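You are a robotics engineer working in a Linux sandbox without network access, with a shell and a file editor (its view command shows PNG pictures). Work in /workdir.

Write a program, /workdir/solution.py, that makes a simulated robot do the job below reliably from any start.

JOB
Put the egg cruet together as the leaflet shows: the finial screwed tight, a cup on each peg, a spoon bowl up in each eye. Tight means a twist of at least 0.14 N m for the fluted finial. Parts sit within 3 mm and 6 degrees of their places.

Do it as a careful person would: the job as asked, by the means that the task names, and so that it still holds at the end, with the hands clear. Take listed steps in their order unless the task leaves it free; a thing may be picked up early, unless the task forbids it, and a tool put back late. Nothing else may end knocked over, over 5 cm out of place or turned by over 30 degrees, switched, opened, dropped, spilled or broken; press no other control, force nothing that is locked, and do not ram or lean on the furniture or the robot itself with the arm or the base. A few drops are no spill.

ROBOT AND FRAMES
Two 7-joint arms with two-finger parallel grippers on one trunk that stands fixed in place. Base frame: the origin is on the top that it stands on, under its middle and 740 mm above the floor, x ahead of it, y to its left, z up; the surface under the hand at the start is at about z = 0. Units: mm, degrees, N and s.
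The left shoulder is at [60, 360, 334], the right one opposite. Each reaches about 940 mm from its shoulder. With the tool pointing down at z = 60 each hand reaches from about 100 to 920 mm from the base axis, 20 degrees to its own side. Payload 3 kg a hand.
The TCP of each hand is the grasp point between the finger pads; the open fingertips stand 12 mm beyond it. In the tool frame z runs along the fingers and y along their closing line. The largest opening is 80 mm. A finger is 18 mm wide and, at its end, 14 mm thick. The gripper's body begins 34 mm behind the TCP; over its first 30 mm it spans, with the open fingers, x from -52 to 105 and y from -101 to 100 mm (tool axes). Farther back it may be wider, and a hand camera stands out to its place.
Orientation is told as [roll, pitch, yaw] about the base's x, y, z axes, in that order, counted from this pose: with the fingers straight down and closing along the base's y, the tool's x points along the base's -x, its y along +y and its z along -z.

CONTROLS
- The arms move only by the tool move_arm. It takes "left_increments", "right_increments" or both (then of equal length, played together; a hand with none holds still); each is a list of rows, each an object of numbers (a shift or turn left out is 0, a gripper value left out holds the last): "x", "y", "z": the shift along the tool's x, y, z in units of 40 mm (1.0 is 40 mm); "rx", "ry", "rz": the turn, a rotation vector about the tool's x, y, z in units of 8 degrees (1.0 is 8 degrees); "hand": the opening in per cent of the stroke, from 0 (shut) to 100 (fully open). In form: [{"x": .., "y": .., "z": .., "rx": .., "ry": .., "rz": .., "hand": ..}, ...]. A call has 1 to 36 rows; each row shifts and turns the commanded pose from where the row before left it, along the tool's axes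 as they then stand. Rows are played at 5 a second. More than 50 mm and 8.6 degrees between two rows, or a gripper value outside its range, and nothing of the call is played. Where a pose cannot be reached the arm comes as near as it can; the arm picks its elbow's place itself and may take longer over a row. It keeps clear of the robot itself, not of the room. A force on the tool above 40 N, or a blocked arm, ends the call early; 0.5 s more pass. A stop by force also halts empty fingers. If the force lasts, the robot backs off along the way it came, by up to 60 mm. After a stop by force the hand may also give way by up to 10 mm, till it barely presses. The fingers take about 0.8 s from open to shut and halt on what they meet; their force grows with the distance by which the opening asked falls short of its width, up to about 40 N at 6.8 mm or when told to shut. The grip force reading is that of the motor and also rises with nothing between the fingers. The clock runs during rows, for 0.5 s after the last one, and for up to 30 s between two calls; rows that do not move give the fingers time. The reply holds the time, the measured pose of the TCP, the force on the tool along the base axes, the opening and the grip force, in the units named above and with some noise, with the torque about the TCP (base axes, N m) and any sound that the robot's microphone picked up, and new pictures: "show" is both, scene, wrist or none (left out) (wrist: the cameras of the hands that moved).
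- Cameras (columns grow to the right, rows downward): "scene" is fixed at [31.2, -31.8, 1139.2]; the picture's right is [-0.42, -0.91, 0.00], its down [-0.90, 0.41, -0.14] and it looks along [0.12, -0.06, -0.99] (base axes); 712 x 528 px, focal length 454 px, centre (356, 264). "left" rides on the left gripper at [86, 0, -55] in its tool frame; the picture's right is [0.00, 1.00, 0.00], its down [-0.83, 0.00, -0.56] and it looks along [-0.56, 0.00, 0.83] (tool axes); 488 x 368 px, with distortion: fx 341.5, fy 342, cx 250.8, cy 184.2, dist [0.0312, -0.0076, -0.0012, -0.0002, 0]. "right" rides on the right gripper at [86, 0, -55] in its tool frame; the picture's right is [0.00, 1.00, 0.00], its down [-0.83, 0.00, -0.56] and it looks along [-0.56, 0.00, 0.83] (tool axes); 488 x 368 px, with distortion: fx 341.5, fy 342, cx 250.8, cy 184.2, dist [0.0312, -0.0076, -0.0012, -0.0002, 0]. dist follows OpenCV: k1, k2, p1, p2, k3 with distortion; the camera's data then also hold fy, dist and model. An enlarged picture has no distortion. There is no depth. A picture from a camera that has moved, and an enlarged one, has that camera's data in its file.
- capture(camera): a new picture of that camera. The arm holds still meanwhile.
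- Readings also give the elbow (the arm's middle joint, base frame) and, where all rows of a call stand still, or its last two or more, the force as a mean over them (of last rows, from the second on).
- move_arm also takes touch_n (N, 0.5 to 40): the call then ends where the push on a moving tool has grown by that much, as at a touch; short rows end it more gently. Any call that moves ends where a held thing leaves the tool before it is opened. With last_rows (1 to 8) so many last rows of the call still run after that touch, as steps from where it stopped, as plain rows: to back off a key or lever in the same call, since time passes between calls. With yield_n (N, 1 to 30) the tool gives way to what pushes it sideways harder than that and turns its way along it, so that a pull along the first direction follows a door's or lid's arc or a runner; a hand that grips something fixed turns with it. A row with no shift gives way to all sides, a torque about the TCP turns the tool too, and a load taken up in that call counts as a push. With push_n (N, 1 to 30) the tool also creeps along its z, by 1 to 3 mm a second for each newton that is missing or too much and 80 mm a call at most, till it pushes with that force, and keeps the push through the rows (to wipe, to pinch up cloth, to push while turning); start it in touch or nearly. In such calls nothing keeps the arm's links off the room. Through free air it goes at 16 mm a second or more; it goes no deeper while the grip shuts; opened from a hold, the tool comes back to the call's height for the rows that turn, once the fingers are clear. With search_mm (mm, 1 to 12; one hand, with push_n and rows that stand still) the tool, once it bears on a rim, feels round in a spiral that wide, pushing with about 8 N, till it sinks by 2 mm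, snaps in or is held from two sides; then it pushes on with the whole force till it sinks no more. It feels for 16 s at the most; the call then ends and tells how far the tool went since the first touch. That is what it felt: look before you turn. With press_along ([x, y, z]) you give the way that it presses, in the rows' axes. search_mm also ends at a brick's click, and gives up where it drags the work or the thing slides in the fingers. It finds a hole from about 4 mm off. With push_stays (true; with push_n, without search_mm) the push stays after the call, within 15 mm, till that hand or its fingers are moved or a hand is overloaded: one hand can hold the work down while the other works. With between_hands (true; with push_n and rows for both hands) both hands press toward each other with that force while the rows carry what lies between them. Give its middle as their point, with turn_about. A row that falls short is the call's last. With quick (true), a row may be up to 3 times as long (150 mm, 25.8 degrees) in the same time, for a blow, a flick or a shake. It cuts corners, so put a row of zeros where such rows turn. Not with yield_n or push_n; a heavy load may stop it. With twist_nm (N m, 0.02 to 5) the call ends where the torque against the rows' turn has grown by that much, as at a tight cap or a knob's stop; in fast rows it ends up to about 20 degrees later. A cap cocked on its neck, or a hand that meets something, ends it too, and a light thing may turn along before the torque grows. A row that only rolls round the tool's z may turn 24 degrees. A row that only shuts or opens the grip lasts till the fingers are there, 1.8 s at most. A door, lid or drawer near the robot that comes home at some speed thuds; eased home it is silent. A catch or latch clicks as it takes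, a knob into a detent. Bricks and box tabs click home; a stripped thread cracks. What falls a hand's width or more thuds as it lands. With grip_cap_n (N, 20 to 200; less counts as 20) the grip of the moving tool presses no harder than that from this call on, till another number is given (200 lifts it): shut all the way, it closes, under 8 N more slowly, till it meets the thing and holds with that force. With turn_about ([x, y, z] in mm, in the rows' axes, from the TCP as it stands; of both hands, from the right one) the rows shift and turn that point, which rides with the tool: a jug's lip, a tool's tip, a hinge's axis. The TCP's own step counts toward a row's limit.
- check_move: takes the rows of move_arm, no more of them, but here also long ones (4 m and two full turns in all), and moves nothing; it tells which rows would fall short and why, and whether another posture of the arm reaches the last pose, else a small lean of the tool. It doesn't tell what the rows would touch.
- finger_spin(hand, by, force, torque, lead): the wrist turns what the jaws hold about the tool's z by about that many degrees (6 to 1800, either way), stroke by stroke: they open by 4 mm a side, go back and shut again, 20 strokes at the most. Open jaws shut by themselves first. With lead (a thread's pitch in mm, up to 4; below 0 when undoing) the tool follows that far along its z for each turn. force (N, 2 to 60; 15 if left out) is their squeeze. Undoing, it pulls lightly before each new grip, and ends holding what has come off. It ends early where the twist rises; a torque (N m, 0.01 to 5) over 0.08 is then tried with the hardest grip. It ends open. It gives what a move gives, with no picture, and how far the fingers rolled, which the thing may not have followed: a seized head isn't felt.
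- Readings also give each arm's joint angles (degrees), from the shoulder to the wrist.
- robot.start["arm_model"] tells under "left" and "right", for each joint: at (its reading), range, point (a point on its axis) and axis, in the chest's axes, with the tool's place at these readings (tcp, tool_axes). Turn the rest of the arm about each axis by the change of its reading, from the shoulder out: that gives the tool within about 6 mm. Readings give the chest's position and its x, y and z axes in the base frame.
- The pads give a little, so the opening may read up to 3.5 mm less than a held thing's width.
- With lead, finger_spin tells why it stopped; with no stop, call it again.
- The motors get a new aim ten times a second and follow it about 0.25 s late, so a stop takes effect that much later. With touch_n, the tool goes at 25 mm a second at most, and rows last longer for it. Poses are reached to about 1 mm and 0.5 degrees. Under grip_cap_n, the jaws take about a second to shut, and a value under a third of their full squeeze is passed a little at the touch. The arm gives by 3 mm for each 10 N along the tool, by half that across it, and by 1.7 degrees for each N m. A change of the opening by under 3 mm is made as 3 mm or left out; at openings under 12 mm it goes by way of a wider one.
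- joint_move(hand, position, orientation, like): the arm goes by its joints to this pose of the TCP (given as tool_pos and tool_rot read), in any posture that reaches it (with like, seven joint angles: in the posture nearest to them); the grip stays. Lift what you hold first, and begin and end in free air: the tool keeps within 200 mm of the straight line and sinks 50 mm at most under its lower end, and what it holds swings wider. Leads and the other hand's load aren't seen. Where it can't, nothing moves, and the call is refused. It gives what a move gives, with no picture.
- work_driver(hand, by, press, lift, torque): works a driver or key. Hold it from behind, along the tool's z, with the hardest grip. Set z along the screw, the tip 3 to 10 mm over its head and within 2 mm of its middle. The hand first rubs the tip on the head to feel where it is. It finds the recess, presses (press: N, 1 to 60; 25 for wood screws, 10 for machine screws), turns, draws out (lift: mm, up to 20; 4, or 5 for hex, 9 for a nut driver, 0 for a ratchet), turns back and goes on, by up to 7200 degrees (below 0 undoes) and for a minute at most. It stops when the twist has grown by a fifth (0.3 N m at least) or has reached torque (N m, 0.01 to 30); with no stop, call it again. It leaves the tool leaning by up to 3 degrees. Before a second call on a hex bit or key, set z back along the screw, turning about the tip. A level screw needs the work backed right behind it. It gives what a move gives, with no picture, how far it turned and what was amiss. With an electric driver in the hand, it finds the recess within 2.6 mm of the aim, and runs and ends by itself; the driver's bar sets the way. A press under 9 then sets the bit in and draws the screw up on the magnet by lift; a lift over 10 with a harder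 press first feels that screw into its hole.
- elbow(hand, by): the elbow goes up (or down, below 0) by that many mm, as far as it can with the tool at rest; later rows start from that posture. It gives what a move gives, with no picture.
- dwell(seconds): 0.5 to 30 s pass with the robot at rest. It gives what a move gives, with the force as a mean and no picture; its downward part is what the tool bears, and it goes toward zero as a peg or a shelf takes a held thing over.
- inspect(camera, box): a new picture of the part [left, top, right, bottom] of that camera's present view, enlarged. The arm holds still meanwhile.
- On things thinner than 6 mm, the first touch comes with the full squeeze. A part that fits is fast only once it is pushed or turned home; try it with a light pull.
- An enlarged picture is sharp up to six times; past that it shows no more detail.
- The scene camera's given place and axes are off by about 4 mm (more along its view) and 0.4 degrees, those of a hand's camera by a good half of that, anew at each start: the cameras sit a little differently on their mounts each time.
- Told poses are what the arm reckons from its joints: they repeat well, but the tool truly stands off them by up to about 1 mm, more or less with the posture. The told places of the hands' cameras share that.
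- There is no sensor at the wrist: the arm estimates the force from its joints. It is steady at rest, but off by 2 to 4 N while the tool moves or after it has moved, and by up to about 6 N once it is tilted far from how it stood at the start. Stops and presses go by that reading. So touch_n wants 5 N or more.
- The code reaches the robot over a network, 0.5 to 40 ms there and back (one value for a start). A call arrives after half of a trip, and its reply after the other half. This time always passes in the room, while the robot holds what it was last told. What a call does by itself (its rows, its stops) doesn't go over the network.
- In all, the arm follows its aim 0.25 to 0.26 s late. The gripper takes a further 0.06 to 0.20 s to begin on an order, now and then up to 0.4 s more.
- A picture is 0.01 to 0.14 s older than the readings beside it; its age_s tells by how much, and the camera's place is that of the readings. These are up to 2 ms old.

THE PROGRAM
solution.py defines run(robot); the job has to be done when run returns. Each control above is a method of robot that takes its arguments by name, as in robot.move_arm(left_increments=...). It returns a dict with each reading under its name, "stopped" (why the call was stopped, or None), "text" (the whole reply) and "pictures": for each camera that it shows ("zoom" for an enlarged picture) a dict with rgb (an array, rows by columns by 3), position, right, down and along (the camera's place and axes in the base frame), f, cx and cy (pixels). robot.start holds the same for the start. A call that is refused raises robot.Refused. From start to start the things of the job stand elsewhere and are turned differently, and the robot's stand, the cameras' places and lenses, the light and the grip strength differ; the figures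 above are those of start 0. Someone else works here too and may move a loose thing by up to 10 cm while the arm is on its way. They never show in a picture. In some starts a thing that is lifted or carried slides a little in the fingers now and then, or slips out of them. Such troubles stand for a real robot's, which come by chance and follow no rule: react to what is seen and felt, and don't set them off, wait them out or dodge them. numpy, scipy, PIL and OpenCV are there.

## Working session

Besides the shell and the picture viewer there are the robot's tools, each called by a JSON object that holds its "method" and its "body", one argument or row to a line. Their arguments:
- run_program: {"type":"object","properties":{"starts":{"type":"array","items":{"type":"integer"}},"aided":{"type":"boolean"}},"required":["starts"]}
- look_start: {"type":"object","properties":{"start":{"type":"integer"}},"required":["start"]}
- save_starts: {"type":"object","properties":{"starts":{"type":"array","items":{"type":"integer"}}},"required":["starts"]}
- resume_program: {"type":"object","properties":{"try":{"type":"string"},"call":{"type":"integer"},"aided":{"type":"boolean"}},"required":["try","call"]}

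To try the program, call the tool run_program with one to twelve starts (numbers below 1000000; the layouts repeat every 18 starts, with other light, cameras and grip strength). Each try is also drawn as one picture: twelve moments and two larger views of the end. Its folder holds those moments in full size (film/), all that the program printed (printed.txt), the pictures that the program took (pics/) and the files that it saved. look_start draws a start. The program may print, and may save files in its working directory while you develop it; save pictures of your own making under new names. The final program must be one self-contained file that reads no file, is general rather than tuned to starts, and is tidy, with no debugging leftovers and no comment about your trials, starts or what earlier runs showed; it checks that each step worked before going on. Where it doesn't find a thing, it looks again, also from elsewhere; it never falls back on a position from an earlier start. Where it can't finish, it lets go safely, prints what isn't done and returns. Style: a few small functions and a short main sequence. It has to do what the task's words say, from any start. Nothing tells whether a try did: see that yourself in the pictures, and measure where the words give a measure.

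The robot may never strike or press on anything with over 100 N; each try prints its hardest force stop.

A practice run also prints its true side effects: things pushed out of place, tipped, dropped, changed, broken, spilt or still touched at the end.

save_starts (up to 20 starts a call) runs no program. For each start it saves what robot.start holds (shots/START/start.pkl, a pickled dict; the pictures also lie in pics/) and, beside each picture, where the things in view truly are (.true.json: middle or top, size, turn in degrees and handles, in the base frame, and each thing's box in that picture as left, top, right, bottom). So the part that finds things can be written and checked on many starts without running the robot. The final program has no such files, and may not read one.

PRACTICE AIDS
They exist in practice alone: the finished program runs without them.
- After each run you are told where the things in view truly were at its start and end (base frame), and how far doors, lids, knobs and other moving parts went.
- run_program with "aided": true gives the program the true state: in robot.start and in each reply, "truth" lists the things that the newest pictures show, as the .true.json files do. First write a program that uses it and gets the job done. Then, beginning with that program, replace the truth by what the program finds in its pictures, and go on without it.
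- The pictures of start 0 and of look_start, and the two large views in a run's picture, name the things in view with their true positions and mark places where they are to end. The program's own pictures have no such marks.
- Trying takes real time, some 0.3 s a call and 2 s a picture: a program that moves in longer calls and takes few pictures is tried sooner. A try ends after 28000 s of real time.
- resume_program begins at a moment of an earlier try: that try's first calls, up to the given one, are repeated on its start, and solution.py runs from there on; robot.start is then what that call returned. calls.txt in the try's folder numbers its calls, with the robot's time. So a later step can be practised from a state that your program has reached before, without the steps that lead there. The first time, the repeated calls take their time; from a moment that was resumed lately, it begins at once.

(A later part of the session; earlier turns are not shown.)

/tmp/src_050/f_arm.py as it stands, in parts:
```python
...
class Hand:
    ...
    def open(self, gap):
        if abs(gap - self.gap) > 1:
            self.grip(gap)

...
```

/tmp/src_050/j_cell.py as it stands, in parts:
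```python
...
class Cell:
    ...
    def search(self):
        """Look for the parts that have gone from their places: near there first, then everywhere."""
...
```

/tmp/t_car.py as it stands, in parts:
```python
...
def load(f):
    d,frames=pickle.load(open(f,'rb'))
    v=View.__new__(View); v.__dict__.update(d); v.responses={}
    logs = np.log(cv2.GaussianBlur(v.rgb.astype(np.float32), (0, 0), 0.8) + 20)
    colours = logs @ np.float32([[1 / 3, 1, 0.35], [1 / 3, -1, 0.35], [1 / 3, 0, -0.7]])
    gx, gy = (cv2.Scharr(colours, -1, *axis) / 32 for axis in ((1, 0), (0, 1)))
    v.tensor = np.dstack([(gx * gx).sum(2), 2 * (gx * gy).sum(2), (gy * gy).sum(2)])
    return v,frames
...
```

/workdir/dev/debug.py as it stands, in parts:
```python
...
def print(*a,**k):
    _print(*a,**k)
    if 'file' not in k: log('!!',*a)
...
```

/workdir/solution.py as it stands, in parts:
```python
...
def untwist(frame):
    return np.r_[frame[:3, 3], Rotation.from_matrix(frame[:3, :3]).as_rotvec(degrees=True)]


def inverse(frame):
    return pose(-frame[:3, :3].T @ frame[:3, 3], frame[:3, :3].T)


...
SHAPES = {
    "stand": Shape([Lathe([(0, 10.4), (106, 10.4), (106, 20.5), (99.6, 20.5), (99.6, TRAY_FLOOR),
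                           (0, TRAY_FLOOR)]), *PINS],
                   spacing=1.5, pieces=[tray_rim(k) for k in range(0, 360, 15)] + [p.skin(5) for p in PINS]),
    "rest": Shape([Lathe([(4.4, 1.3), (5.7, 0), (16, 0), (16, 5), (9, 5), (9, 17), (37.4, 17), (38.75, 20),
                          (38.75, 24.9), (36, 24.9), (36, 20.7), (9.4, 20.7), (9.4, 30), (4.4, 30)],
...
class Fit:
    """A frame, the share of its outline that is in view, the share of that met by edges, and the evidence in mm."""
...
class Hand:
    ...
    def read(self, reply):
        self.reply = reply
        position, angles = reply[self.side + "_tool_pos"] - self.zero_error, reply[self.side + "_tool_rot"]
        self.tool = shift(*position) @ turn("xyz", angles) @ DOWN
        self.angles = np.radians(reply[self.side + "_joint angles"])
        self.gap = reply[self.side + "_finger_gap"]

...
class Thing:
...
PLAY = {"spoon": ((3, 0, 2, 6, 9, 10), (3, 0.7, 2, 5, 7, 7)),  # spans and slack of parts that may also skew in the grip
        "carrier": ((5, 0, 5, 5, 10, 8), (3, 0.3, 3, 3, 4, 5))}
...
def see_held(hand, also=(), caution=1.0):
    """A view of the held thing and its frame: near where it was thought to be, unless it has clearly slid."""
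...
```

```bash
cd /workdir && sed -n 190,259p solution.py; sed -n 560,706p solution.py
```

```text
    oval = shift(-1.1, 0, 97) @ turn("y", 90) @ np.diag([1.44, 1, 1, 1])
    return Shape([Lathe([(0, height), (2.35, height), (2.35, 84), (0, 84)], smooth=(2,), faint=(1,) if height else ()),
                  Lathe([(0, 0), (9.7, 0), (8, 2.2), (4.4, 3.7), (0, 4.3)], oval, smooth=(2, 3))], spacing=0.7)


def fluted_finial():
    """The finial; its twelve lobes may be turned any way, so it has several looks."""
    body = Lathe([(0, 15), (4, 15), (4, 0), (9.45, 0), (9.45, 14), (12.6, 14), (12.6, 27), (2, 40), (0, 40)],
                 smooth=(1, 4, 5, 6), faint=(5, 6))
    angles = np.linspace(0, 2 * np.pi, 97)[:, None]
    lobes = np.hstack([np.cos(angles), np.sin(angles), 0 * angles]) * (12.35 - 0.55 * np.cos(12 * angles))
    looks = [Shape([body], [apply(turn("z", spin), lobes) + z * UP for z in (14, 27)], 0.7) for spin in range(0, 30, 6)]
    looks[0].looks = looks
    return looks[0]


def tray_rim(azimuth):
    """The corners of a piece of the tray's rim."""
    return np.vstack([apply(turn("z", azimuth + end), [(99, 0, 20), (107, 0, 20), (107, 0, 0)]) for end in (0, 15)])


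def leaflet_line(*corners):
    """A line on the leaflet's face, given as (sideways, share of the way up)."""
    return [(135 * up, side, 265 * up) for side, up in corners]


def leaflet_faces():
    """Points on the front and on both ends of the wedge that bears the leaflet."""
    ups = np.linspace(0, 1, 30)
    front = [leaflet_line(*[(side, up) for side in range(-210, 211, 10)]) for up in ups]
    return front + [np.linspace((135 * up, side, 265 * up), (195 - 60 * up, side, 265 * up), int(21 - 20 * up))
                    for up in ups for side in (-210, 210)]


BOARD_TOP, BOARD_HALF, RACK_TOP = 9.0, (150, 400), 35.0
TRAY_FLOOR, PEG_TOP, ROD_TOP, DISH_FLOOR = 16.5, 31.7, 128.0, 20.0
PEGS = [turn("z", 30 + 60 * k) @ shift(x=75) for k in range(6)]
EYES = [turn("z", 60 * k) @ shift(x=30) for k in range(6)]
PINS = [pin(3.85, TRAY_FLOOR, ROD_TOP)] + [pin(3.25, TRAY_FLOOR, PEG_TOP, peg) for peg in PEGS]
RACKS = [(-111, -91, -360, -230), (-51, -31, -360, -230)]
COUNTS = {"rest": 1, "column": 1, "carrier": 1, "collar": 1, "finial": 1, "cup": 6, "spoon": 6}
RACK_HOLES = [shift(x, y) for x in (-41, -101) for y in (-245, -295, -345)]
SHAPES = {
    "stand": Shape([Lathe([(0, 10.4), (106, 10.4), (106, 20.5), (99.6, 20.5), (99.6, TRAY_FLOOR),
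                           (0, TRAY_FLOOR)]), *PINS],
                   spacing=1.5, pieces=[tray_rim(k) for k in range(0, 360, 15)] + [p.skin(5) for p in PINS]),
    "rest": Shape([Lathe([(4.4, 1.3), (5.7, 0), (16, 0), (16, 5), (9, 5), (9, 17), (37.4, 17), (38.75, 20),
                          (38.75, 24.9), (36, 24.9), (36, 20.7), (9.4, 20.7), (9.4, 30), (4.4, 30)],
                         smooth=(1, 4, 5, 6, 7, 11), faint=(9, 10, 12))]),
    "column": Shape([Lathe([(4.4, 1.1), (5.5, 0), (9.4, 0), (9.4, 4), (7.9, 7.5), (11.6, 14), (11.6, 26), (7.9, 32.5),
                            (9.4, 36), (9.4, 40), (5.5, 40), (4.4, 38.9)], smooth=range(1, 11))], spacing=0.7),
    "carrier": Shape([tube(4.4, 9.4, 16), *[tube(2.8, 5.6, 16, eye) for eye in EYES]],
                     [apply(eye, [(-20, y, 12), (-6, y, 12)]) for eye in EYES for y in (-2, 2)]),
    "collar": Shape([tube(4.4, 9.4, 14)], spacing=0.5),
    "finial": fluted_finial(),
    "cup": Shape([Lathe([(0, 17), (4.2, 17), (4.2, 1.5), (5.7, 0), (16, 0), (16, 4), (7.4, 4), (7.4, 18), (13.5, 23),
                         (20.5, 35), (22, 54), (19.3, 54), (18.1, 35.5), (10.9, 26.2), (0, 26.2)],
                        smooth=(1, 9, 12))]),
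    "spoon": spoon_from(0),
    "bowl": spoon_from(68),
    "eye": Shape([tube(2.8, 5.6, 16)], spacing=0.4),
    "hole": Shape(wires=[3 * ring(3, 0.8)], spacing=0.4),
    "board": Shape(wires=[rectangle(-150, 150, -400, 400, 0), *[rectangle(*rack, RACK_TOP) for rack in RACKS]],
                   spacing=5, pieces=[rectangle(*rack, 0) + rectangle(*rack, RACK_TOP) for rack in RACKS]),
    "leaflet": Shape(wires=[leaflet_line((-210, 0), (210, 0), (210, 1), (-210, 1), (-210, 0))], spacing=5,
                     faces=leaflet_faces(),
                     pieces=[rectangle(0, 195, -210, 210, 0) + leaflet_line((-210, 1), (210, 1))]),
}


        """A cost that grows toward the joints' ends, with a wrist or arm stretched straight, and with a miss."""
        margins = np.degrees(np.minimum(angles - self.low, self.high - angles))
        bends = np.degrees(np.abs(angles[:, [3, 5]])) - [35, -10]
        cost = (np.maximum(28 - margins, 0) ** 2).sum(1) / 150 + (np.maximum(25 - bends, 0) ** 2).sum(1) / 150
        cost += 0.3 * (angles[:, [2, 4]] ** 2).sum(1)
        return np.where((misses < 2) & (margins.min(1) > 6) & (bends[:, 0] > 0), cost, np.inf)

    def postures(self, targets):
        """The easiest elbow-up joint angles for each target, and their strain."""
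        wrists = targets[:, :3, 3] - 200 * targets[:, :3, 2] - self.shoulder
        seeds = np.zeros((3, len(targets), 7)) + [0, 0, 0, 2.2, 0, 0.9, 0]
        seeds[..., 0] = np.arctan2(wrists[:, 1], wrists[:, 0]) * self.axes[0, 2]
        seeds[..., 6] = (self.low[6] + self.high[6]) / 2 + np.array([[-2], [0], [2]])
        angles, misses = self.follow(seeds.reshape(-1, 7), np.tile(targets, (3, 1, 1)), 30, 1.0)
        costs = self.strain(angles, misses).reshape(3, -1)
        return angles.reshape(3, -1, 7)[costs.argmin(0), np.arange(len(targets))], costs.min(0)

    def links(self, angles):
        """Rods for the base, shoulder, upper arm, elbow, forearm and the two parts of the wrist."""
        _, (p,), (a,) = self.forward(angles)
        return np.array([(p[0] * [1, 1, 0], p[0]), (p[1] - 65 * a[1], p[1] + 65 * a[1]), (p[1], p[2]),
                         (p[3] - 45 * a[3], p[3] + 45 * a[3]), (p[3], p[4]), (p[4] - 75 * a[5], p[4] + 75 * a[5]),
                         (p[4], p[6])])


class Hand:
    """One arm with its gripper and camera."""

    def __init__(self, robot, side):
        self.robot, self.side, self.mount_error, self.refused = robot, side, np.eye(4), []
        self.held, self.hold, self.held_by, self.zero_error = None, np.eye(4), None, np.zeros(3)
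        chest = pose(robot.start["chest position"], np.array(robot.start["chest axes"], float).T)
        self.chain = Chain(robot.start["arm_model"][side], chest)
        self.read(robot.start)
        self.wide = View(robot.start["pictures"][side])
        self.mount = pose(CAMERA_PLACE, (inverse(self.tool) @ self.wide.told)[:3, :3])
        self.aim = self.wide.told @ inverse(self.mount)
        self.zero_error, self.tool = (self.tool - self.aim)[:3, 3], self.aim
        outward = np.sign(self.chain.shoulder[1])
        self.parking = shift(480, 600 * outward, 520) @ turn("z", 30 * outward) @ DOWN
        other = Chain(robot.start["arm_model"]["left" if side == "right" else "right"], chest)
        parked = other.postures((shift(480, -600 * outward, 520) @ turn("z", -30 * outward) @ DOWN)[None])[0][0]
        self.others = np.vstack([POST_RODS, other.links(parked)]), np.r_[POST_RADII, LINK_RADII]

    def read(self, reply):
        self.reply = reply
        position, angles = reply[self.side + "_tool_pos"] - self.zero_error, reply[self.side + "_tool_rot"]
        self.tool = shift(*position) @ turn("xyz", angles) @ DOWN
        self.angles = np.radians(reply[self.side + "_joint angles"])
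        self.gap = reply[self.side + "_finger_gap"]

    def rows(self, targets, stride, swing):
        """Rows that lead from the present aim through the targets in steps of at most stride mm and swing degrees."""
        rows, current = [], self.aim
        for target in targets:
            change = untwist(inverse(current) @ target)
            count = int(np.ceil(max(np.linalg.norm(change[:3]) / stride, np.linalg.norm(change[3:]) / swing, 1e-3)))
            stops = [current @ twist(change * k / count) for k in range(count + 1)]
            steps = [untwist(inverse(a) @ b) / [40, 40, 40, 8, 8, 8] for a, b in zip(stops, stops[1:])]
            rows += [dict(zip(("x", "y", "z", "rx", "ry", "rz"), map(float, step))) for step in steps]
            current = target
        return rows

    def can_reach(self, *targets):
        rows = self.rows(targets[::-1 - len(targets) // 30][::-1], 400, 60)[:36]
        return "fall short" not in self.robot.check_move(**{self.side + "_increments": rows})["text"]

    def move(self, *targets, stride=40, swing=8, gap=None, rest=2, **options):
        """Go through the targets; tells whether the hand came to the last one without a stop."""
        rows = self.rows(targets, stride, swing) + [{} for _ in range(rest)]
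        if gap is not None:
            rows[0]["hand"] = float(np.clip(gap / 0.8, 0, 100))
        for first in range(0, len(rows), 36):
            self.read(self.robot.move_arm(**{self.side + "_increments": rows[first:first + 36]}, **options))
            if self.reply["stopped"] or "out of reach" in self.reply["text"]:
                self.aim = self.tool
                return False
        self.aim = targets[-1] if apart(self.tool, targets[-1]) < 1.5 else self.tool
        return True

    def go(self, *targets, **options):
        if not self.move(*targets, **options) and apart(self.tool, targets[-1]) > 3:
            raise Trouble(f"the {self.side} hand did not get through: {self.reply['stopped'] or 'out of reach'}")

    def settle(self, target, tolerance=0.4):
        """Go to the target and take out what the readings show to be left."""
        self.go(target, stride=20, rest=3)
        for _ in range(2):
            error = untwist(inverse(self.tool) @ target)
            if np.linalg.norm(error[:3]) < tolerance and np.linalg.norm(error[3:]) < 0.35:
                break
            self.go(target @ twist(0.8 * error), rest=3)
            self.aim = target

    def grip(self, gap, force=40):
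        rows = [{"hand": float(np.clip(gap / 0.8, 0, 100))}, {}]
        self.read(self.robot.move_arm(**{self.side + "_increments": rows}, grip_cap_n=force))

    def open(self, gap):
        if abs(gap - self.gap) > 1:
            self.grip(gap)

    def swing_to(self, target, angles):
        """Go by the joints; both ends must be high in free air."""
        rotation = Rotation.from_matrix((target @ DOWN)[:3, :3]).as_euler("xyz", degrees=True)
        self.read(self.robot.joint_move(hand=self.side, position=target[:3, 3].tolist(), orientation=rotation.tolist(),
                                        like=np.degrees(angles).tolist()))
        self.aim = target if apart(self.tool, target) < 1.5 else self.tool

    def untangle(self, angles):
        """Rows let the arm drift from its planned joint angles; if it has, rise and swing it back, in short legs."""
        drift, top = np.abs(self.angles - angles).max(), raised(self.aim, max(0, 240 - self.aim[2, 3]))
        if drift > (1.0 if self.held else 0.35) and (apart(top, self.aim) < 5 or self.move(top, rest=0)):
            legs = np.linspace(self.angles, self.chain.follow(angles, top[None])[0][0], 2 + int(drift / 1.3))[1:]
            with suppress(self.robot.Refused):
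                for target, leg in zip([*self.chain.forward(legs)[0][:-1], top], legs):
                    self.swing_to(raised(target, max(0, 240 - target[2, 3])), leg)

    def round_robot(self, tool, angles):
        """The least gap to the post, to its own base and to the other arm when that is parked."""
        links = self.chain.links(angles)
        arm, arm_radii = beads(links[3:], LINK_RADII[3:])
        hand, hand_radii = beads(apply(tool, np.vstack([TOOL_RODS, PALM_RODS])), np.r_[TOOL_RADII, PALM_RADII])
        return min(rod_distance(arm, *self.others, arm_radii), rod_distance(hand, *self.others, hand_radii),
                   rod_distance(hand, links[:3], LINK_RADII[:3], hand_radii))

    def camera_at(self, tool):
        return tool @ self.mount @ self.mount_error

    def look(self, points=None, margin=0.0):
        """A picture: the whole view, or enlarged to the points with a margin (mm) round them."""
        if points is None:
            picture = self.robot.capture(camera=self.side)["pictures"][self.side]
        else:
            self.wide.camera = self.camera_at(self.tool)
            pixels, pad = self.wide.project(points), margin * self.wide.scale(points.mean(0))
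            low, high = np.clip([pixels.min(0) - pad, pixels.max(0) + pad], 0, self.wide.size)
            half = self.wide.size / 2 * np.clip(((high - low) / self.wide.size).max(), 1 / 6, 1)
            middle = np.clip((low + high) / 2, half, self.wide.size - half)
            box = np.round(np.r_[middle - half, middle + half]).astype(int).tolist()
            picture = self.robot.inspect(camera=self.side, box=box)["pictures"]["zoom"]
        view = View(picture, self.mount_error)
        view.tool = view.told @ inverse(self.mount)
        for box in corners(finger_boxes(self.gap)):
            view.block(apply(view.tool, box), 0.7 * view.scale(view.tool[:3, 3]))
        return view
```

```bash
cd /workdir && python3 - <<'EOF'
import glob,re,numpy as np
rows=[]
for d in sorted(glob.glob('runs/04[029]_start*')):
    cur=None
    for l in open(d+'/log.txt'):
        m=re.search(r'choose_plan spoon.*?(left|right).*\| \(\S+ \S+ (\S+)\) yaw (\S+) tilt (\S+) ->',l)
        if m: cur=dict(d=d[-3:],side=m[1],yaw=int(m[3]),tilt=int(m[4]),held=[],gap=None); continue
        if not cur: continue
        m=re.search(r'take gap (\S+)',l)
        if m: cur['gap']=float(m[1])
        m=re.search(r'see_held spoon d \[([^\]]*)\] share (\S+)',l)
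        if m: cur['held'].append([float(x) for x in m[1].split()]+[float(m[2])])
        m=re.search(r'seen_in_seat bowl d \[([^\]]*)\] share (\S+)',l)
        if m:
            cur['final']=float(m[1].split()[5]); cur['call']=l.split()[0]; rows.append(cur); cur=None
F=[r for r in rows if r['gap'] and r['gap']<10]; E=[r for r in rows if r['gap'] and r['gap']>10]
print(len(F),len(E))
for name,G in(('F',F),('E',E)):
    print(name,'rms final',np.sqrt(np.mean([r['final']**2 for r in G])).round(2))
    for r in G:
        if name=='F' or abs(r['final'])>2.5: print(name,r['d'],r['call'],r['side'],'tilt',r['tilt'],'gap',r['gap'],'held rz',[h[5] for h in r['held']],'sh',r['held'][0][6],'final',r['final'])
EOF
```

```text
54 144
F rms final 2.96
F 126 [666 left tilt 29 gap 3.2 held rz [0.5, 6.8, 5.6, 8.1, 5.2] sh 0.93 final -1.5
F 126 [704 left tilt 29 gap 3.2 held rz [0.6, -1.1, -0.5, -1.2, 3.0] sh 0.92 final -1.1
F 127 [581 left tilt 29 gap 3.2 held rz [0.9, -1.6, 6.4, 4.9] sh 0.84 final -0.8
F 127 [620 left tilt 29 gap 3.2 held rz [0.4, -0.2, -0.4, -0.5, 0.8] sh 0.92 final -0.3
F 128 [634 left tilt 29 gap 3.2 held rz [1.1, 5.0, 5.7] sh 0.83 final -1.5
F 128 [669 left tilt 29 gap 3.2 held rz [2.5, 3.1, 4.9] sh 0.89 final -3.1
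F 129 [659 left tilt 29 gap 3.2 held rz [1.3, -3.1, -5.1, -2.8] sh 0.76 final -2.9
F 129 [696 left tilt 29 gap 3.4 held rz [0.4, -0.7, -0.4, 4.6] sh 0.94 final -0.9
F 130 [702 left tilt 29 gap 3.1 held rz [1.2, -0.6, 5.1] sh 0.9 final -1.5
F 130 [739 left tilt 29 gap 3.4 held rz [1.5, -1.7, -1.6, -0.8] sh 0.95 final -1.5
F 138 [542 left tilt 29 gap 3.2 held rz [2.9, 6.8, 7.3, 7.1] sh 0.93 final -2.1
F 138 [578 left tilt 29 gap 3.2 held rz [8.0, 7.0, 3.3, 5.9] sh 0.86 final -2.7
F 139 [832 left tilt 14 gap 3.2 held rz [9.8, 2.8, -0.1, 3.2, 1.1, -0.2] sh 0.63 final -12.5
F 140 [663 left tilt 29 gap 3.2 held rz [1.2, 4.9, 6.2, 4.8] sh 0.88 final -1.5
F 140 [699 left tilt 29 gap 3.2 held rz [0.6, 4.5, -0.7, 0.3] sh 0.94 final -0.7
F 141 [728 left tilt 14 gap 3.3 held rz [-9.1, -0.3, -1.9, -1.9] sh 0.76 final 8.9
F 142 [621 left tilt 29 gap 3.2 held rz [0.6, 6.5, 7.2, 5.1] sh 0.93 final -1.1
F 142 [658 left tilt 29 gap 3.2 held rz [1.0, 12.1, 11.5, 9.1] sh 0.94 final -1.6
F 143 [919 left tilt 14 gap 3.2 held rz [-0.5, 7.4, 7.3, 7.2] sh 0.78 final -0.7
F 156 [530 left tilt 29 gap 3.3 held rz [0.5, -2.5, 0.7, 6.1] sh 0.92 final -0.8
F 156 [567 left tilt 29 gap 3.3 held rz [0.7, -0.4, -1.1, 0.1] sh 0.96 final -0.3
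F 158 [660 left tilt 29 gap 3.4 held rz [0.8, 0.2, -0.2, -1.0] sh 0.84 final -1.3
F 158 [697 left tilt 29 gap 3.4 held rz [0.2, -0.6, -0.0, 4.2] sh 0.9 final -1.7
F 159 [702 left tilt 14 gap 3.4 held rz [1.0, -10.4, -10.5, 1.5] sh 0.68 final -0.9
F 160 [613 left tilt 29 gap 3.6 held rz [0.3, 7.8, 6.5] sh 0.93 final -2.2
F 160 [650 left tilt 29 gap 3.3 held rz [2.2, 1.1, 1.3, 5.0, 6.0] sh 0.95 final -0.9
F 161 [691 left tilt 14 gap 3.4 held rz [9.8, 8.5, 8.0, 7.2] sh 0.75 final -1.6
F 162 [643 left tilt 29 gap 3.3 held rz [0.3, -0.9, -0.6, 2.1] sh 0.88 final -0.6
F 162 [678 left tilt 29 gap 3.3 held rz [-0.1, -0.2, -0.1, 0.2] sh 0.93 final -0.2
F 163 [618 left tilt 29 gap 3.4 held rz [0.5, 9.8, 9.3, 6.4, 6.8] sh 0.83 final -1.3
F 163 [654 left tilt 29 gap 3.4 held rz [1.6, 3.6, 4.0, 4.7] sh 0.86 final -1.9
F 164 [620 left tilt 29 gap 3.4 held rz [0.6, -0.5, -0.1] sh 0.86 final -0.7
F 164 [659 left tilt 29 gap 3.4 held rz [0.7, -0.0, -2.1, -1.3, -0.2] sh 0.96 final -0.4
F 165 [695 left tilt 29 gap 3.2 held rz [1.0, 1.4, 6.4, 1.9] sh 0.93 final -1.2
F 165 [730 left tilt 29 gap 3.4 held rz [0.2, 0.0, -0.5, 0.5] sh 0.97 final -0.6
F 166 [597 left tilt 29 gap 3.3 held rz [2.3, 2.8, 4.1, 3.7] sh 0.88 final -2.5
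F 166 [632 left tilt 29 gap 3.3 held rz [7.7, 3.6, 3.6, 3.6] sh 0.8 final -3.8
F 167 [889 left tilt 14 gap 3.1 held rz [-1.1, 6.2, 6.1, 5.9] sh 0.76 final -4.6
F 198 [628 left tilt 29 gap 3.2 held rz [0.4, -1.3, -1.4, 5.9] sh 0.93 final -1.1
F 199 [694 left tilt 29 gap 3.4 held rz [0.8, -2.2, -1.5, -0.2, 0.2] sh 0.75 final -0.5
F 199 [731 left tilt 29 gap 3.4 held rz [1.3, -0.5, 0.6, 0.5] sh 0.88 final -1.0
F 201 [615 left tilt 29 gap 3.1 held rz [1.3, 6.8, 5.7, -2.1] sh 0.92 final 0.0
F 201 [653 left tilt 29 gap 3.1 held rz [1.4, -1.0, 6.1, -1.3, 5.7] sh 0.96 final -0.1
F 203 [846 left tilt 14 gap 3.4 held rz [-2.0, -2.2, 10.6, -2.0] sh 0.88 final 3.0
F 204 [623 left tilt 29 gap 3.4 held rz [2.4, 3.4, 4.3, 5.2] sh 0.8 final -1.3
F 204 [660 left tilt 29 gap 3.4 held rz [1.6, -1.0, -0.8, -0.8] sh 0.92 final -0.3
F 205 [605 left tilt 29 gap 3.3 held rz [0.6, -0.6, -1.4, 0.4] sh 0.9 final -2.3
F 205 [642 left tilt 29 gap 3.3 held rz [0.1, -0.3, 0.5, 0.1] sh 0.95 final -0.6
F 206 [665 left tilt 14 gap 3.4 held rz [10.1, 6.3, 0.2] sh 0.7 final -9.9
F 208 [601 left tilt 29 gap 3.2 held rz [1.1, 5.4, -1.1, -0.2] sh 0.88 final -1.4
F 208 [634 left tilt 29 gap 3.2 held rz [1.1, -0.2, 1.4] sh 0.94 final -0.3
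F 211 [809 left tilt 14 gap 3.4 held rz [-2.0, 6.6, 6.7] sh 0.81 final -2.3
F 213 [737 left tilt 14 gap 3.4 held rz [-4.0, -9.2, 1.5, -4.4] sh 0.7 final -1.1
F 214 [659 left tilt 29 gap 3.2 held rz [0.9, 0.2, -0.4, 2.7] sh 0.79 final -0.2
E rms final 1.57
E 138 [618 right tilt 45 gap 18.0 held rz [-0.7, 3.4, 3.1, 3.3] sh 0.73 final 5.0
E 138 [728 right tilt 45 gap 18.0 held rz [-0.4, 3.9, 3.7, 3.8] sh 0.77 final 5.4
E 139 [908 right tilt 45 gap 18.0 held rz [-6.5, -2.1, -2.2, -2.2] sh 0.74 final -3.1
E 165 [842 right tilt 45 gap 18.2 held rz [-0.4, -4.7, -5.0, -5.0] sh 0.71 final -5.8
E 198 [694 right tilt 45 gap 18.0 held rz [0.3, -5.5, -6.2, -6.0] sh 0.76 final -6.3
E 198 [763 right tilt 52 gap 18.0 held rz [0.5, -8.1, -8.1, -7.9] sh 0.8 final -10.1
E 201 [796 right tilt 45 gap 18.0 held rz [-0.1, -6.8, -7.0] sh 0.77 final -7.7
E 204 [771 right tilt 51 gap 17.9 held rz [0.1, -2.2, -2.2, -2.4] sh 0.73 final -2.8
```

```bash
cd /workdir && cat > /tmp/t_sp.py <<'EOF'
import sys,glob,pickle,time,types,re
sys.path.insert(0,'/workdir')
import numpy as np, cv2
import solution as S
from solution import *
exec(open('/tmp/t_car.py').read().split('def load')[1].split('S.check_grip')[0].join(['def load','']))
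S.check_grip=lambda h:None
from multiprocessing import Pool
jobs=[]
for d in sorted(glob.glob('/workdir/runs/04[029]_start*')):
    gap=None; last=None; g=None
    for l in open(d+'/log.txt'):
        m=re.search(r'take gap (\S+)',l)
        if m: gap=float(m[1]); g=None
        if 'see_held spoon' in l: last=int(l[1:].split()[0])
        if 'gauge_spoon' in l and g is None: g=last
        m=re.search(r'seen_in_seat bowl d \[([^\]]*)\]',l)
        if m and g and gap<10: jobs.append((d,g,float(m[1].split()[5]))); g=None
def work(j):
    d,g,final=j
    try: v,(F,G)=load('%s/o%03d_see_held_spoon.pkl'%(d,g))
    except Exception as e: return None
    out=[]
    for play in (((3,0,2,6,9,10),(3,0.7,2,5,7,7)),((3,0,2,6,9,0),(3,0.7,2,5,7,0.5))):
        S.PLAY['spoon']=play
        h=types.SimpleNamespace(held=Thing('spoon',F),tool=v.tool,hold=inverse(v.tool)@F,look=lambda *a:v)
        out.append(see_held(h,caution=0.2)[1])
    a,b=out; y=[untwist(inverse(F)@H)[5] for H in out]
    return '%s %d gauge yaw %5.1f -> %5.1f final %5.1f sum %5.1f | tip moves %s share %.2f -> %.2f'%(d[-3:],g,y[0],y[1],final,y[0]+final,(inverse(a)@b)[:3,3].round(1),*[Fit([v],SHAPES['spoon'],H,1.0).share for H in out])
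with Pool(2) as p:
    for r in p.imap(work,jobs):
        if r: print(r,flush=True)
EOF
nproc; timeout 550 python3 /tmp/t_sp.py
```

```text
2
126 648 gauge yaw   0.6 ->   0.0 final  -1.5 sum  -0.9 | tip moves [-0. -0.  0.] share 0.96 -> 0.96
126 685 gauge yaw   0.6 ->   0.0 final  -1.1 sum  -0.5 | tip moves [-0. -0.  0.] share 0.95 -> 0.95
127 564 gauge yaw   0.9 ->   0.0 final  -0.8 sum   0.1 | tip moves [-0. -0.  0.] share 0.85 -> 0.86
127 601 gauge yaw   0.4 ->   0.0 final  -0.3 sum   0.1 | tip moves [ 0. -0. -0.] share 0.95 -> 0.95
128 619 gauge yaw   0.9 ->   0.0 final  -1.5 sum  -0.6 | tip moves [-0. -0.  0.] share 0.88 -> 0.87
128 654 gauge yaw   2.5 ->   0.0 final  -3.1 sum  -0.6 | tip moves [ 0.  -0.  -0.1] share 0.95 -> 0.94
129 642 gauge yaw   2.6 ->   0.0 final  -2.9 sum  -0.3 | tip moves [ 0.   0.  -0.1] share 0.80 -> 0.81
129 679 gauge yaw   0.5 ->   0.0 final  -0.9 sum  -0.4 | tip moves [ 0. -0.  0.] share 0.96 -> 0.96
130 687 gauge yaw   1.5 ->   0.0 final  -1.5 sum   0.0 | tip moves [-0.  -0.   0.1] share 0.92 -> 0.92
130 722 gauge yaw   1.5 ->   0.0 final  -1.5 sum  -0.0 | tip moves [ 0.  -0.1  0.2] share 0.98 -> 0.98
138 525 gauge yaw   2.8 ->   0.0 final  -2.1 sum   0.7 | tip moves [ 0.   0.  -0.1] share 0.96 -> 0.96
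138 562 gauge yaw   2.2 ->   0.0 final  -2.7 sum  -0.5 | tip moves [ 0.   0.1 -0.2] share 0.98 -> 0.97
139 804 gauge yaw   9.8 ->   0.0 final -12.5 sum  -2.7 | tip moves [ 0.1  0.2 -0.6] share 0.90 -> 0.91
140 646 gauge yaw   1.2 ->   0.0 final  -1.5 sum  -0.3 | tip moves [-0.  0.  0.] share 0.92 -> 0.92
140 683 gauge yaw   0.6 ->   0.0 final  -0.7 sum  -0.1 | tip moves [ 0.  0. -0.] share 0.98 -> 0.98
141 711 gauge yaw  -9.1 ->  -0.0 final   8.9 sum  -0.2 | tip moves [ 0.1 -0.2 -0.7] share 0.92 -> 0.96
142 605 gauge yaw   0.8 ->   0.0 final  -1.1 sum  -0.3 | tip moves [-0. -0.  0.] share 0.95 -> 0.95
142 641 gauge yaw   0.9 ->   0.0 final  -1.6 sum  -0.7 | tip moves [-0. -0.  0.] share 0.98 -> 0.98
143 902 gauge yaw   0.8 ->   0.0 final  -0.7 sum   0.1 | tip moves [-0.   0.1 -0.2] share 0.88 -> 0.88
156 513 gauge yaw   1.3 ->   0.0 final  -0.8 sum   0.5 | tip moves [ 0. -0.  0.] share 0.93 -> 0.93
156 550 gauge yaw   1.0 ->   0.0 final  -0.3 sum   0.7 | tip moves [-0.  -0.   0.1] share 0.98 -> 0.98
158 643 gauge yaw   0.8 ->   0.0 final  -1.3 sum  -0.5 | tip moves [ 0.   0.  -0.1] share 0.89 -> 0.89
158 680 gauge yaw   1.5 ->   0.0 final  -1.7 sum  -0.2 | tip moves [ 0.  -0.   0.1] share 0.95 -> 0.96
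159 685 gauge yaw   0.8 ->   0.0 final  -0.9 sum  -0.1 | tip moves [-0.   0.   0.1] share 0.84 -> 0.83
160 598 gauge yaw   0.4 ->   0.0 final  -2.2 sum  -1.8 | tip moves [-0.  -0.   0.1] share 0.95 -> 0.95
160 633 gauge yaw   1.4 ->   0.0 final  -0.9 sum   0.5 | tip moves [-0. -0.  0.] share 0.98 -> 0.98
161 674 gauge yaw   1.4 ->   0.0 final  -1.6 sum  -0.2 | tip moves [-0.  0. -0.] share 0.91 -> 0.91
162 626 gauge yaw   0.4 ->   0.0 final  -0.6 sum  -0.2 | tip moves [0. 0. 0.] share 0.91 -> 0.91
162 663 gauge yaw   0.3 ->   0.0 final  -0.2 sum   0.1 | tip moves [-0. -0.  0.] share 0.96 -> 0.96
163 599 gauge yaw   1.4 ->   0.0 final  -1.3 sum   0.1 | tip moves [-0.  0. -0.] share 0.87 -> 0.87
163 637 gauge yaw   1.8 ->   0.0 final  -1.9 sum  -0.1 | tip moves [-0.  0. -0.] share 0.93 -> 0.93
164 605 gauge yaw   0.6 ->   0.0 final  -0.7 sum  -0.1 | tip moves [-0.  0.  0.] share 0.91 -> 0.91
164 640 gauge yaw   0.7 ->   0.0 final  -0.4 sum   0.3 | tip moves [ 0.  -0.   0.1] share 0.97 -> 0.97
165 678 gauge yaw   1.0 ->   0.0 final  -1.2 sum  -0.2 | tip moves [-0.  0. -0.] share 0.93 -> 0.94
165 713 gauge yaw   0.2 ->   0.0 final  -0.6 sum  -0.4 | tip moves [ 0. -0.  0.] share 0.99 -> 0.99
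166 580 gauge yaw   2.3 ->   0.0 final  -2.5 sum  -0.2 | tip moves [-0.  -0.  -0.1] share 0.90 -> 0.90
166 617 gauge yaw   3.1 ->   0.0 final  -3.8 sum  -0.7 | tip moves [-0.  0. -0.] share 0.96 -> 0.96
167 872 gauge yaw   3.7 ->   0.0 final  -4.6 sum  -0.9 | tip moves [ 0.   0.1 -0.3] share 0.89 -> 0.90
198 611 gauge yaw   0.4 ->   0.0 final  -1.1 sum  -0.7 | tip moves [0. 0. 0.] share 0.95 -> 0.95
199 675 gauge yaw   0.8 ->   0.0 final  -0.5 sum   0.3 | tip moves [-0. -0. -0.] share 0.80 -> 0.81
199 714 gauge yaw   1.3 ->   0.0 final  -1.0 sum   0.3 | tip moves [-0.  0. -0.] share 0.92 -> 0.91
201 598 gauge yaw   0.3 ->   0.0 final   0.0 sum   0.3 | tip moves [-0. -0.  0.] share 0.95 -> 0.95
201 634 gauge yaw   0.6 ->   0.0 final  -0.1 sum   0.5 | tip moves [ 0.   0.  -0.1] share 0.99 -> 0.99
203 831 gauge yaw  -2.2 ->  -0.0 final   3.0 sum   0.8 | tip moves [ 0.  -0.1  0.2] share 0.94 -> 0.93
204 606 gauge yaw   1.4 ->   0.0 final  -1.3 sum   0.1 | tip moves [ 0.  -0.   0.1] share 0.92 -> 0.92
204 643 gauge yaw   1.6 ->   0.0 final  -0.3 sum   1.3 | tip moves [-0. -0.  0.] share 0.97 -> 0.97
205 589 gauge yaw   2.2 ->   0.0 final  -2.3 sum  -0.1 | tip moves [ 0. -0. -0.] share 0.92 -> 0.92
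205 625 gauge yaw   0.3 ->   0.0 final  -0.6 sum  -0.3 | tip moves [-0.   0.   0.1] share 0.97 -> 0.97
206 650 gauge yaw  10.1 ->   0.0 final  -9.9 sum   0.2 | tip moves [ 0.1  0.2 -0.5] share 0.88 -> 0.90
208 584 gauge yaw   1.1 ->   0.0 final  -1.4 sum  -0.3 | tip moves [-0.  -0.   0.1] share 0.93 -> 0.92
208 619 gauge yaw   0.9 ->   0.0 final  -0.3 sum   0.6 | tip moves [-0.  -0.1  0.2] share 0.98 -> 0.98
211 794 gauge yaw   2.0 ->   0.0 final  -2.3 sum  -0.3 | tip moves [-0.   0.  -0.2] share 0.86 -> 0.86
213 720 gauge yaw   0.5 ->  -0.0 final  -1.1 sum  -0.6 | tip moves [ 0.  -0.1 -0.2] share 0.87 -> 0.87
214 642 gauge yaw   1.0 ->   0.0 final  -0.2 sum   0.8 | tip moves [0. 0. 0.] share 0.83 -> 0.84
```

```bash
cd /workdir && grep -n "def all_grips" -A12 solution.py; grep -n "held_by" solution.py | cut -c1-160; cat > /tmp/t_sp2.py <<'EOF'
import sys,glob,pickle,time,types,re
sys.path.insert(0,'/workdir')
import numpy as np, cv2
import solution as S
from solution import *
exec(open('/tmp/t_car.py').read().split('def load')[1].split('S.check_grip')[0].join(['def load','']))
S.check_grip=lambda h:None
from multiprocessing import Pool
jobs=[]
for d in sorted(glob.glob('/workdir/runs/04[029]_start*')):
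    gap=None; calls=[]
    for l in open(d+'/log.txt'):
        m=re.search(r'take gap (\S+)',l)
        if m: gap=float(m[1]); calls=[]
        if 'see_held spoon' in l: calls.append(int(l[1:].split()[0]))
        if 'gauge_spoon' in l: calls=[]
        m=re.search(r'seen_in_seat bowl d \[([^\]]*)\]',l)
        if m and calls: jobs.append((d,gap,[calls[0],calls[-1]],float(m[1].split()[5]))); calls=[]
OLD,LOCK=((3,0,2,6,9,10),(3,0.7,2,5,7,7)),((3,0,2,6,9,0),(3,0.7,2,5,7,0.5))
def work(j):
    d,gap,calls,final=j; res=[]
    for g in calls:
        try: v,(F,G)=load('%s/o%03d_see_held_spoon.pkl'%(d,g))
        except Exception as e: return None
        h=types.SimpleNamespace(held=Thing('spoon',F),tool=v.tool,hold=inverse(v.tool)@F,look=lambda *a:v)
        S.PLAY['spoon']=OLD; a=see_held(h)[1]
        if gap<10:
            S.PLAY['spoon']=LOCK; b=see_held(h)[1]
            res+=[np.linalg.norm((inverse(F)@H)[:2,3]) for H in (a,b)]
        else: res+=[untwist(inverse(F)@a)[5],untwist(inverse(F)@G)[5]]
    return d[-3:],calls[0],gap,final,res
with Pool(2) as p: R=[r for r in p.imap(work,jobs) if r]
pickle.dump(R,open('/tmp/sp2.pkl','wb'))
E=[r for r in R if r[2]>10]; F=[r for r in R if r[2]<10]
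print('E',len(E),'(chosen, locate at first look; chosen, locate at last look)')
for r in E:
    if abs(r[3])>2 or max(np.abs(r[4]))>2: print(r[0],r[1],'final',r[3],np.round(r[4],1))
print('F',len(F),'tip offsets old,new first look; old,new last look')
for r in F:
    if max(r[4])>2.2: print(r[0],r[1],np.round(r[4],1))
print(np.mean([r[4] for r in F],0))
EOF
timeout 570 python3 /tmp/t_sp2.py
```

```text
837:def all_grips(thing):
838-    """For just moving a part: its usual grips with any tilt, and one across the ends of a part that lies."""
839-    if thing.overturned:
840-        return [FOOT_GRIP] + [RIM_GRIP] * (thing.kind == "rest")
841-    grips = [Grip(grip.frames, grip.width, (grip.open - grip.width) / 2, TILTS + STEEP_TILTS, grip.lowest)
842-             for grip in GRIPS[thing.kind]]
843-    if thing.lies and thing.shape.height < 60:
844-        to_rim = shift(z=12.5 * (thing.kind == "cup"))
845-        ends = [shift(z=thing.shape.height / 2) @ turn("x", side) @ to_rim for side in (90, -90)]
846-        grips.append(Grip(ends, thing.shape.height, 7, (0,)))
847-    return grips
848-
849-
590:        self.held, self.hold, self.held_by, self.zero_error = None, np.eye(4), None, np.zeros(3)
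1316:    return max(1.5, hand.held_by.width - 5) < hand.gap < hand.held_by.width + 3
1343:    hand.held, hand.hold, hand.held_by, thing.seat = thing, plan.hold, plan.grip, None
1391:        stop = plan_place(space, hand, hand.held.kind, hand.held_by, hand.hold, goals)
1399:            if space.round_hand(tool, hand.held_by.released) > 1 and apart(tool, stop.tool) < 15:
1426:    hand.grip(hand.held_by.released)
1493:            free = [tool for tool in tools if space.round_hand(tool, hand.held_by.released) > 5]
1603:        hand.grip(max(hand.gap + 6, hand.held_by.released))
E 144 (chosen, locate at first look; chosen, locate at last look)
138 609 final 5.0 [2.  3.3 1.7 3.3]
138 719 final 5.4 [2.1 3.9 2.3 3.8]
139 899 final -3.1 [-1.4 -2.1 -1.3 -2.2]
165 833 final -5.8 [-1.7 -4.7 -1.9 -5. ]
198 685 final -6.3 [-5.5 -5.5 -6.  -6. ]
198 754 final -10.1 [-8.1 -8.1 -7.9 -7.9]
201 789 final -7.7 [-6.8 -6.8 -1.9 -7. ]
204 762 final -2.8 [-1.9 -2.2 -1.7 -2.4]
F 54 tip offsets old,new first look; old,new last look
128 662 [2.2 2.2 0.9 0.9]
129 687 [0.1 0.1 2.6 2.6]
141 719 [0.2 0.2 3.1 3.1]
161 682 [0.6 0.6 2.5 2.5]
203 837 [0.3 0.3 2.9 2.9]
206 658 [0.6 0.6 2.8 2.8]
211 802 [0.3 0.3 3.  3. ]
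[0.40949259 0.41144072 1.06001533 1.05352907]
```

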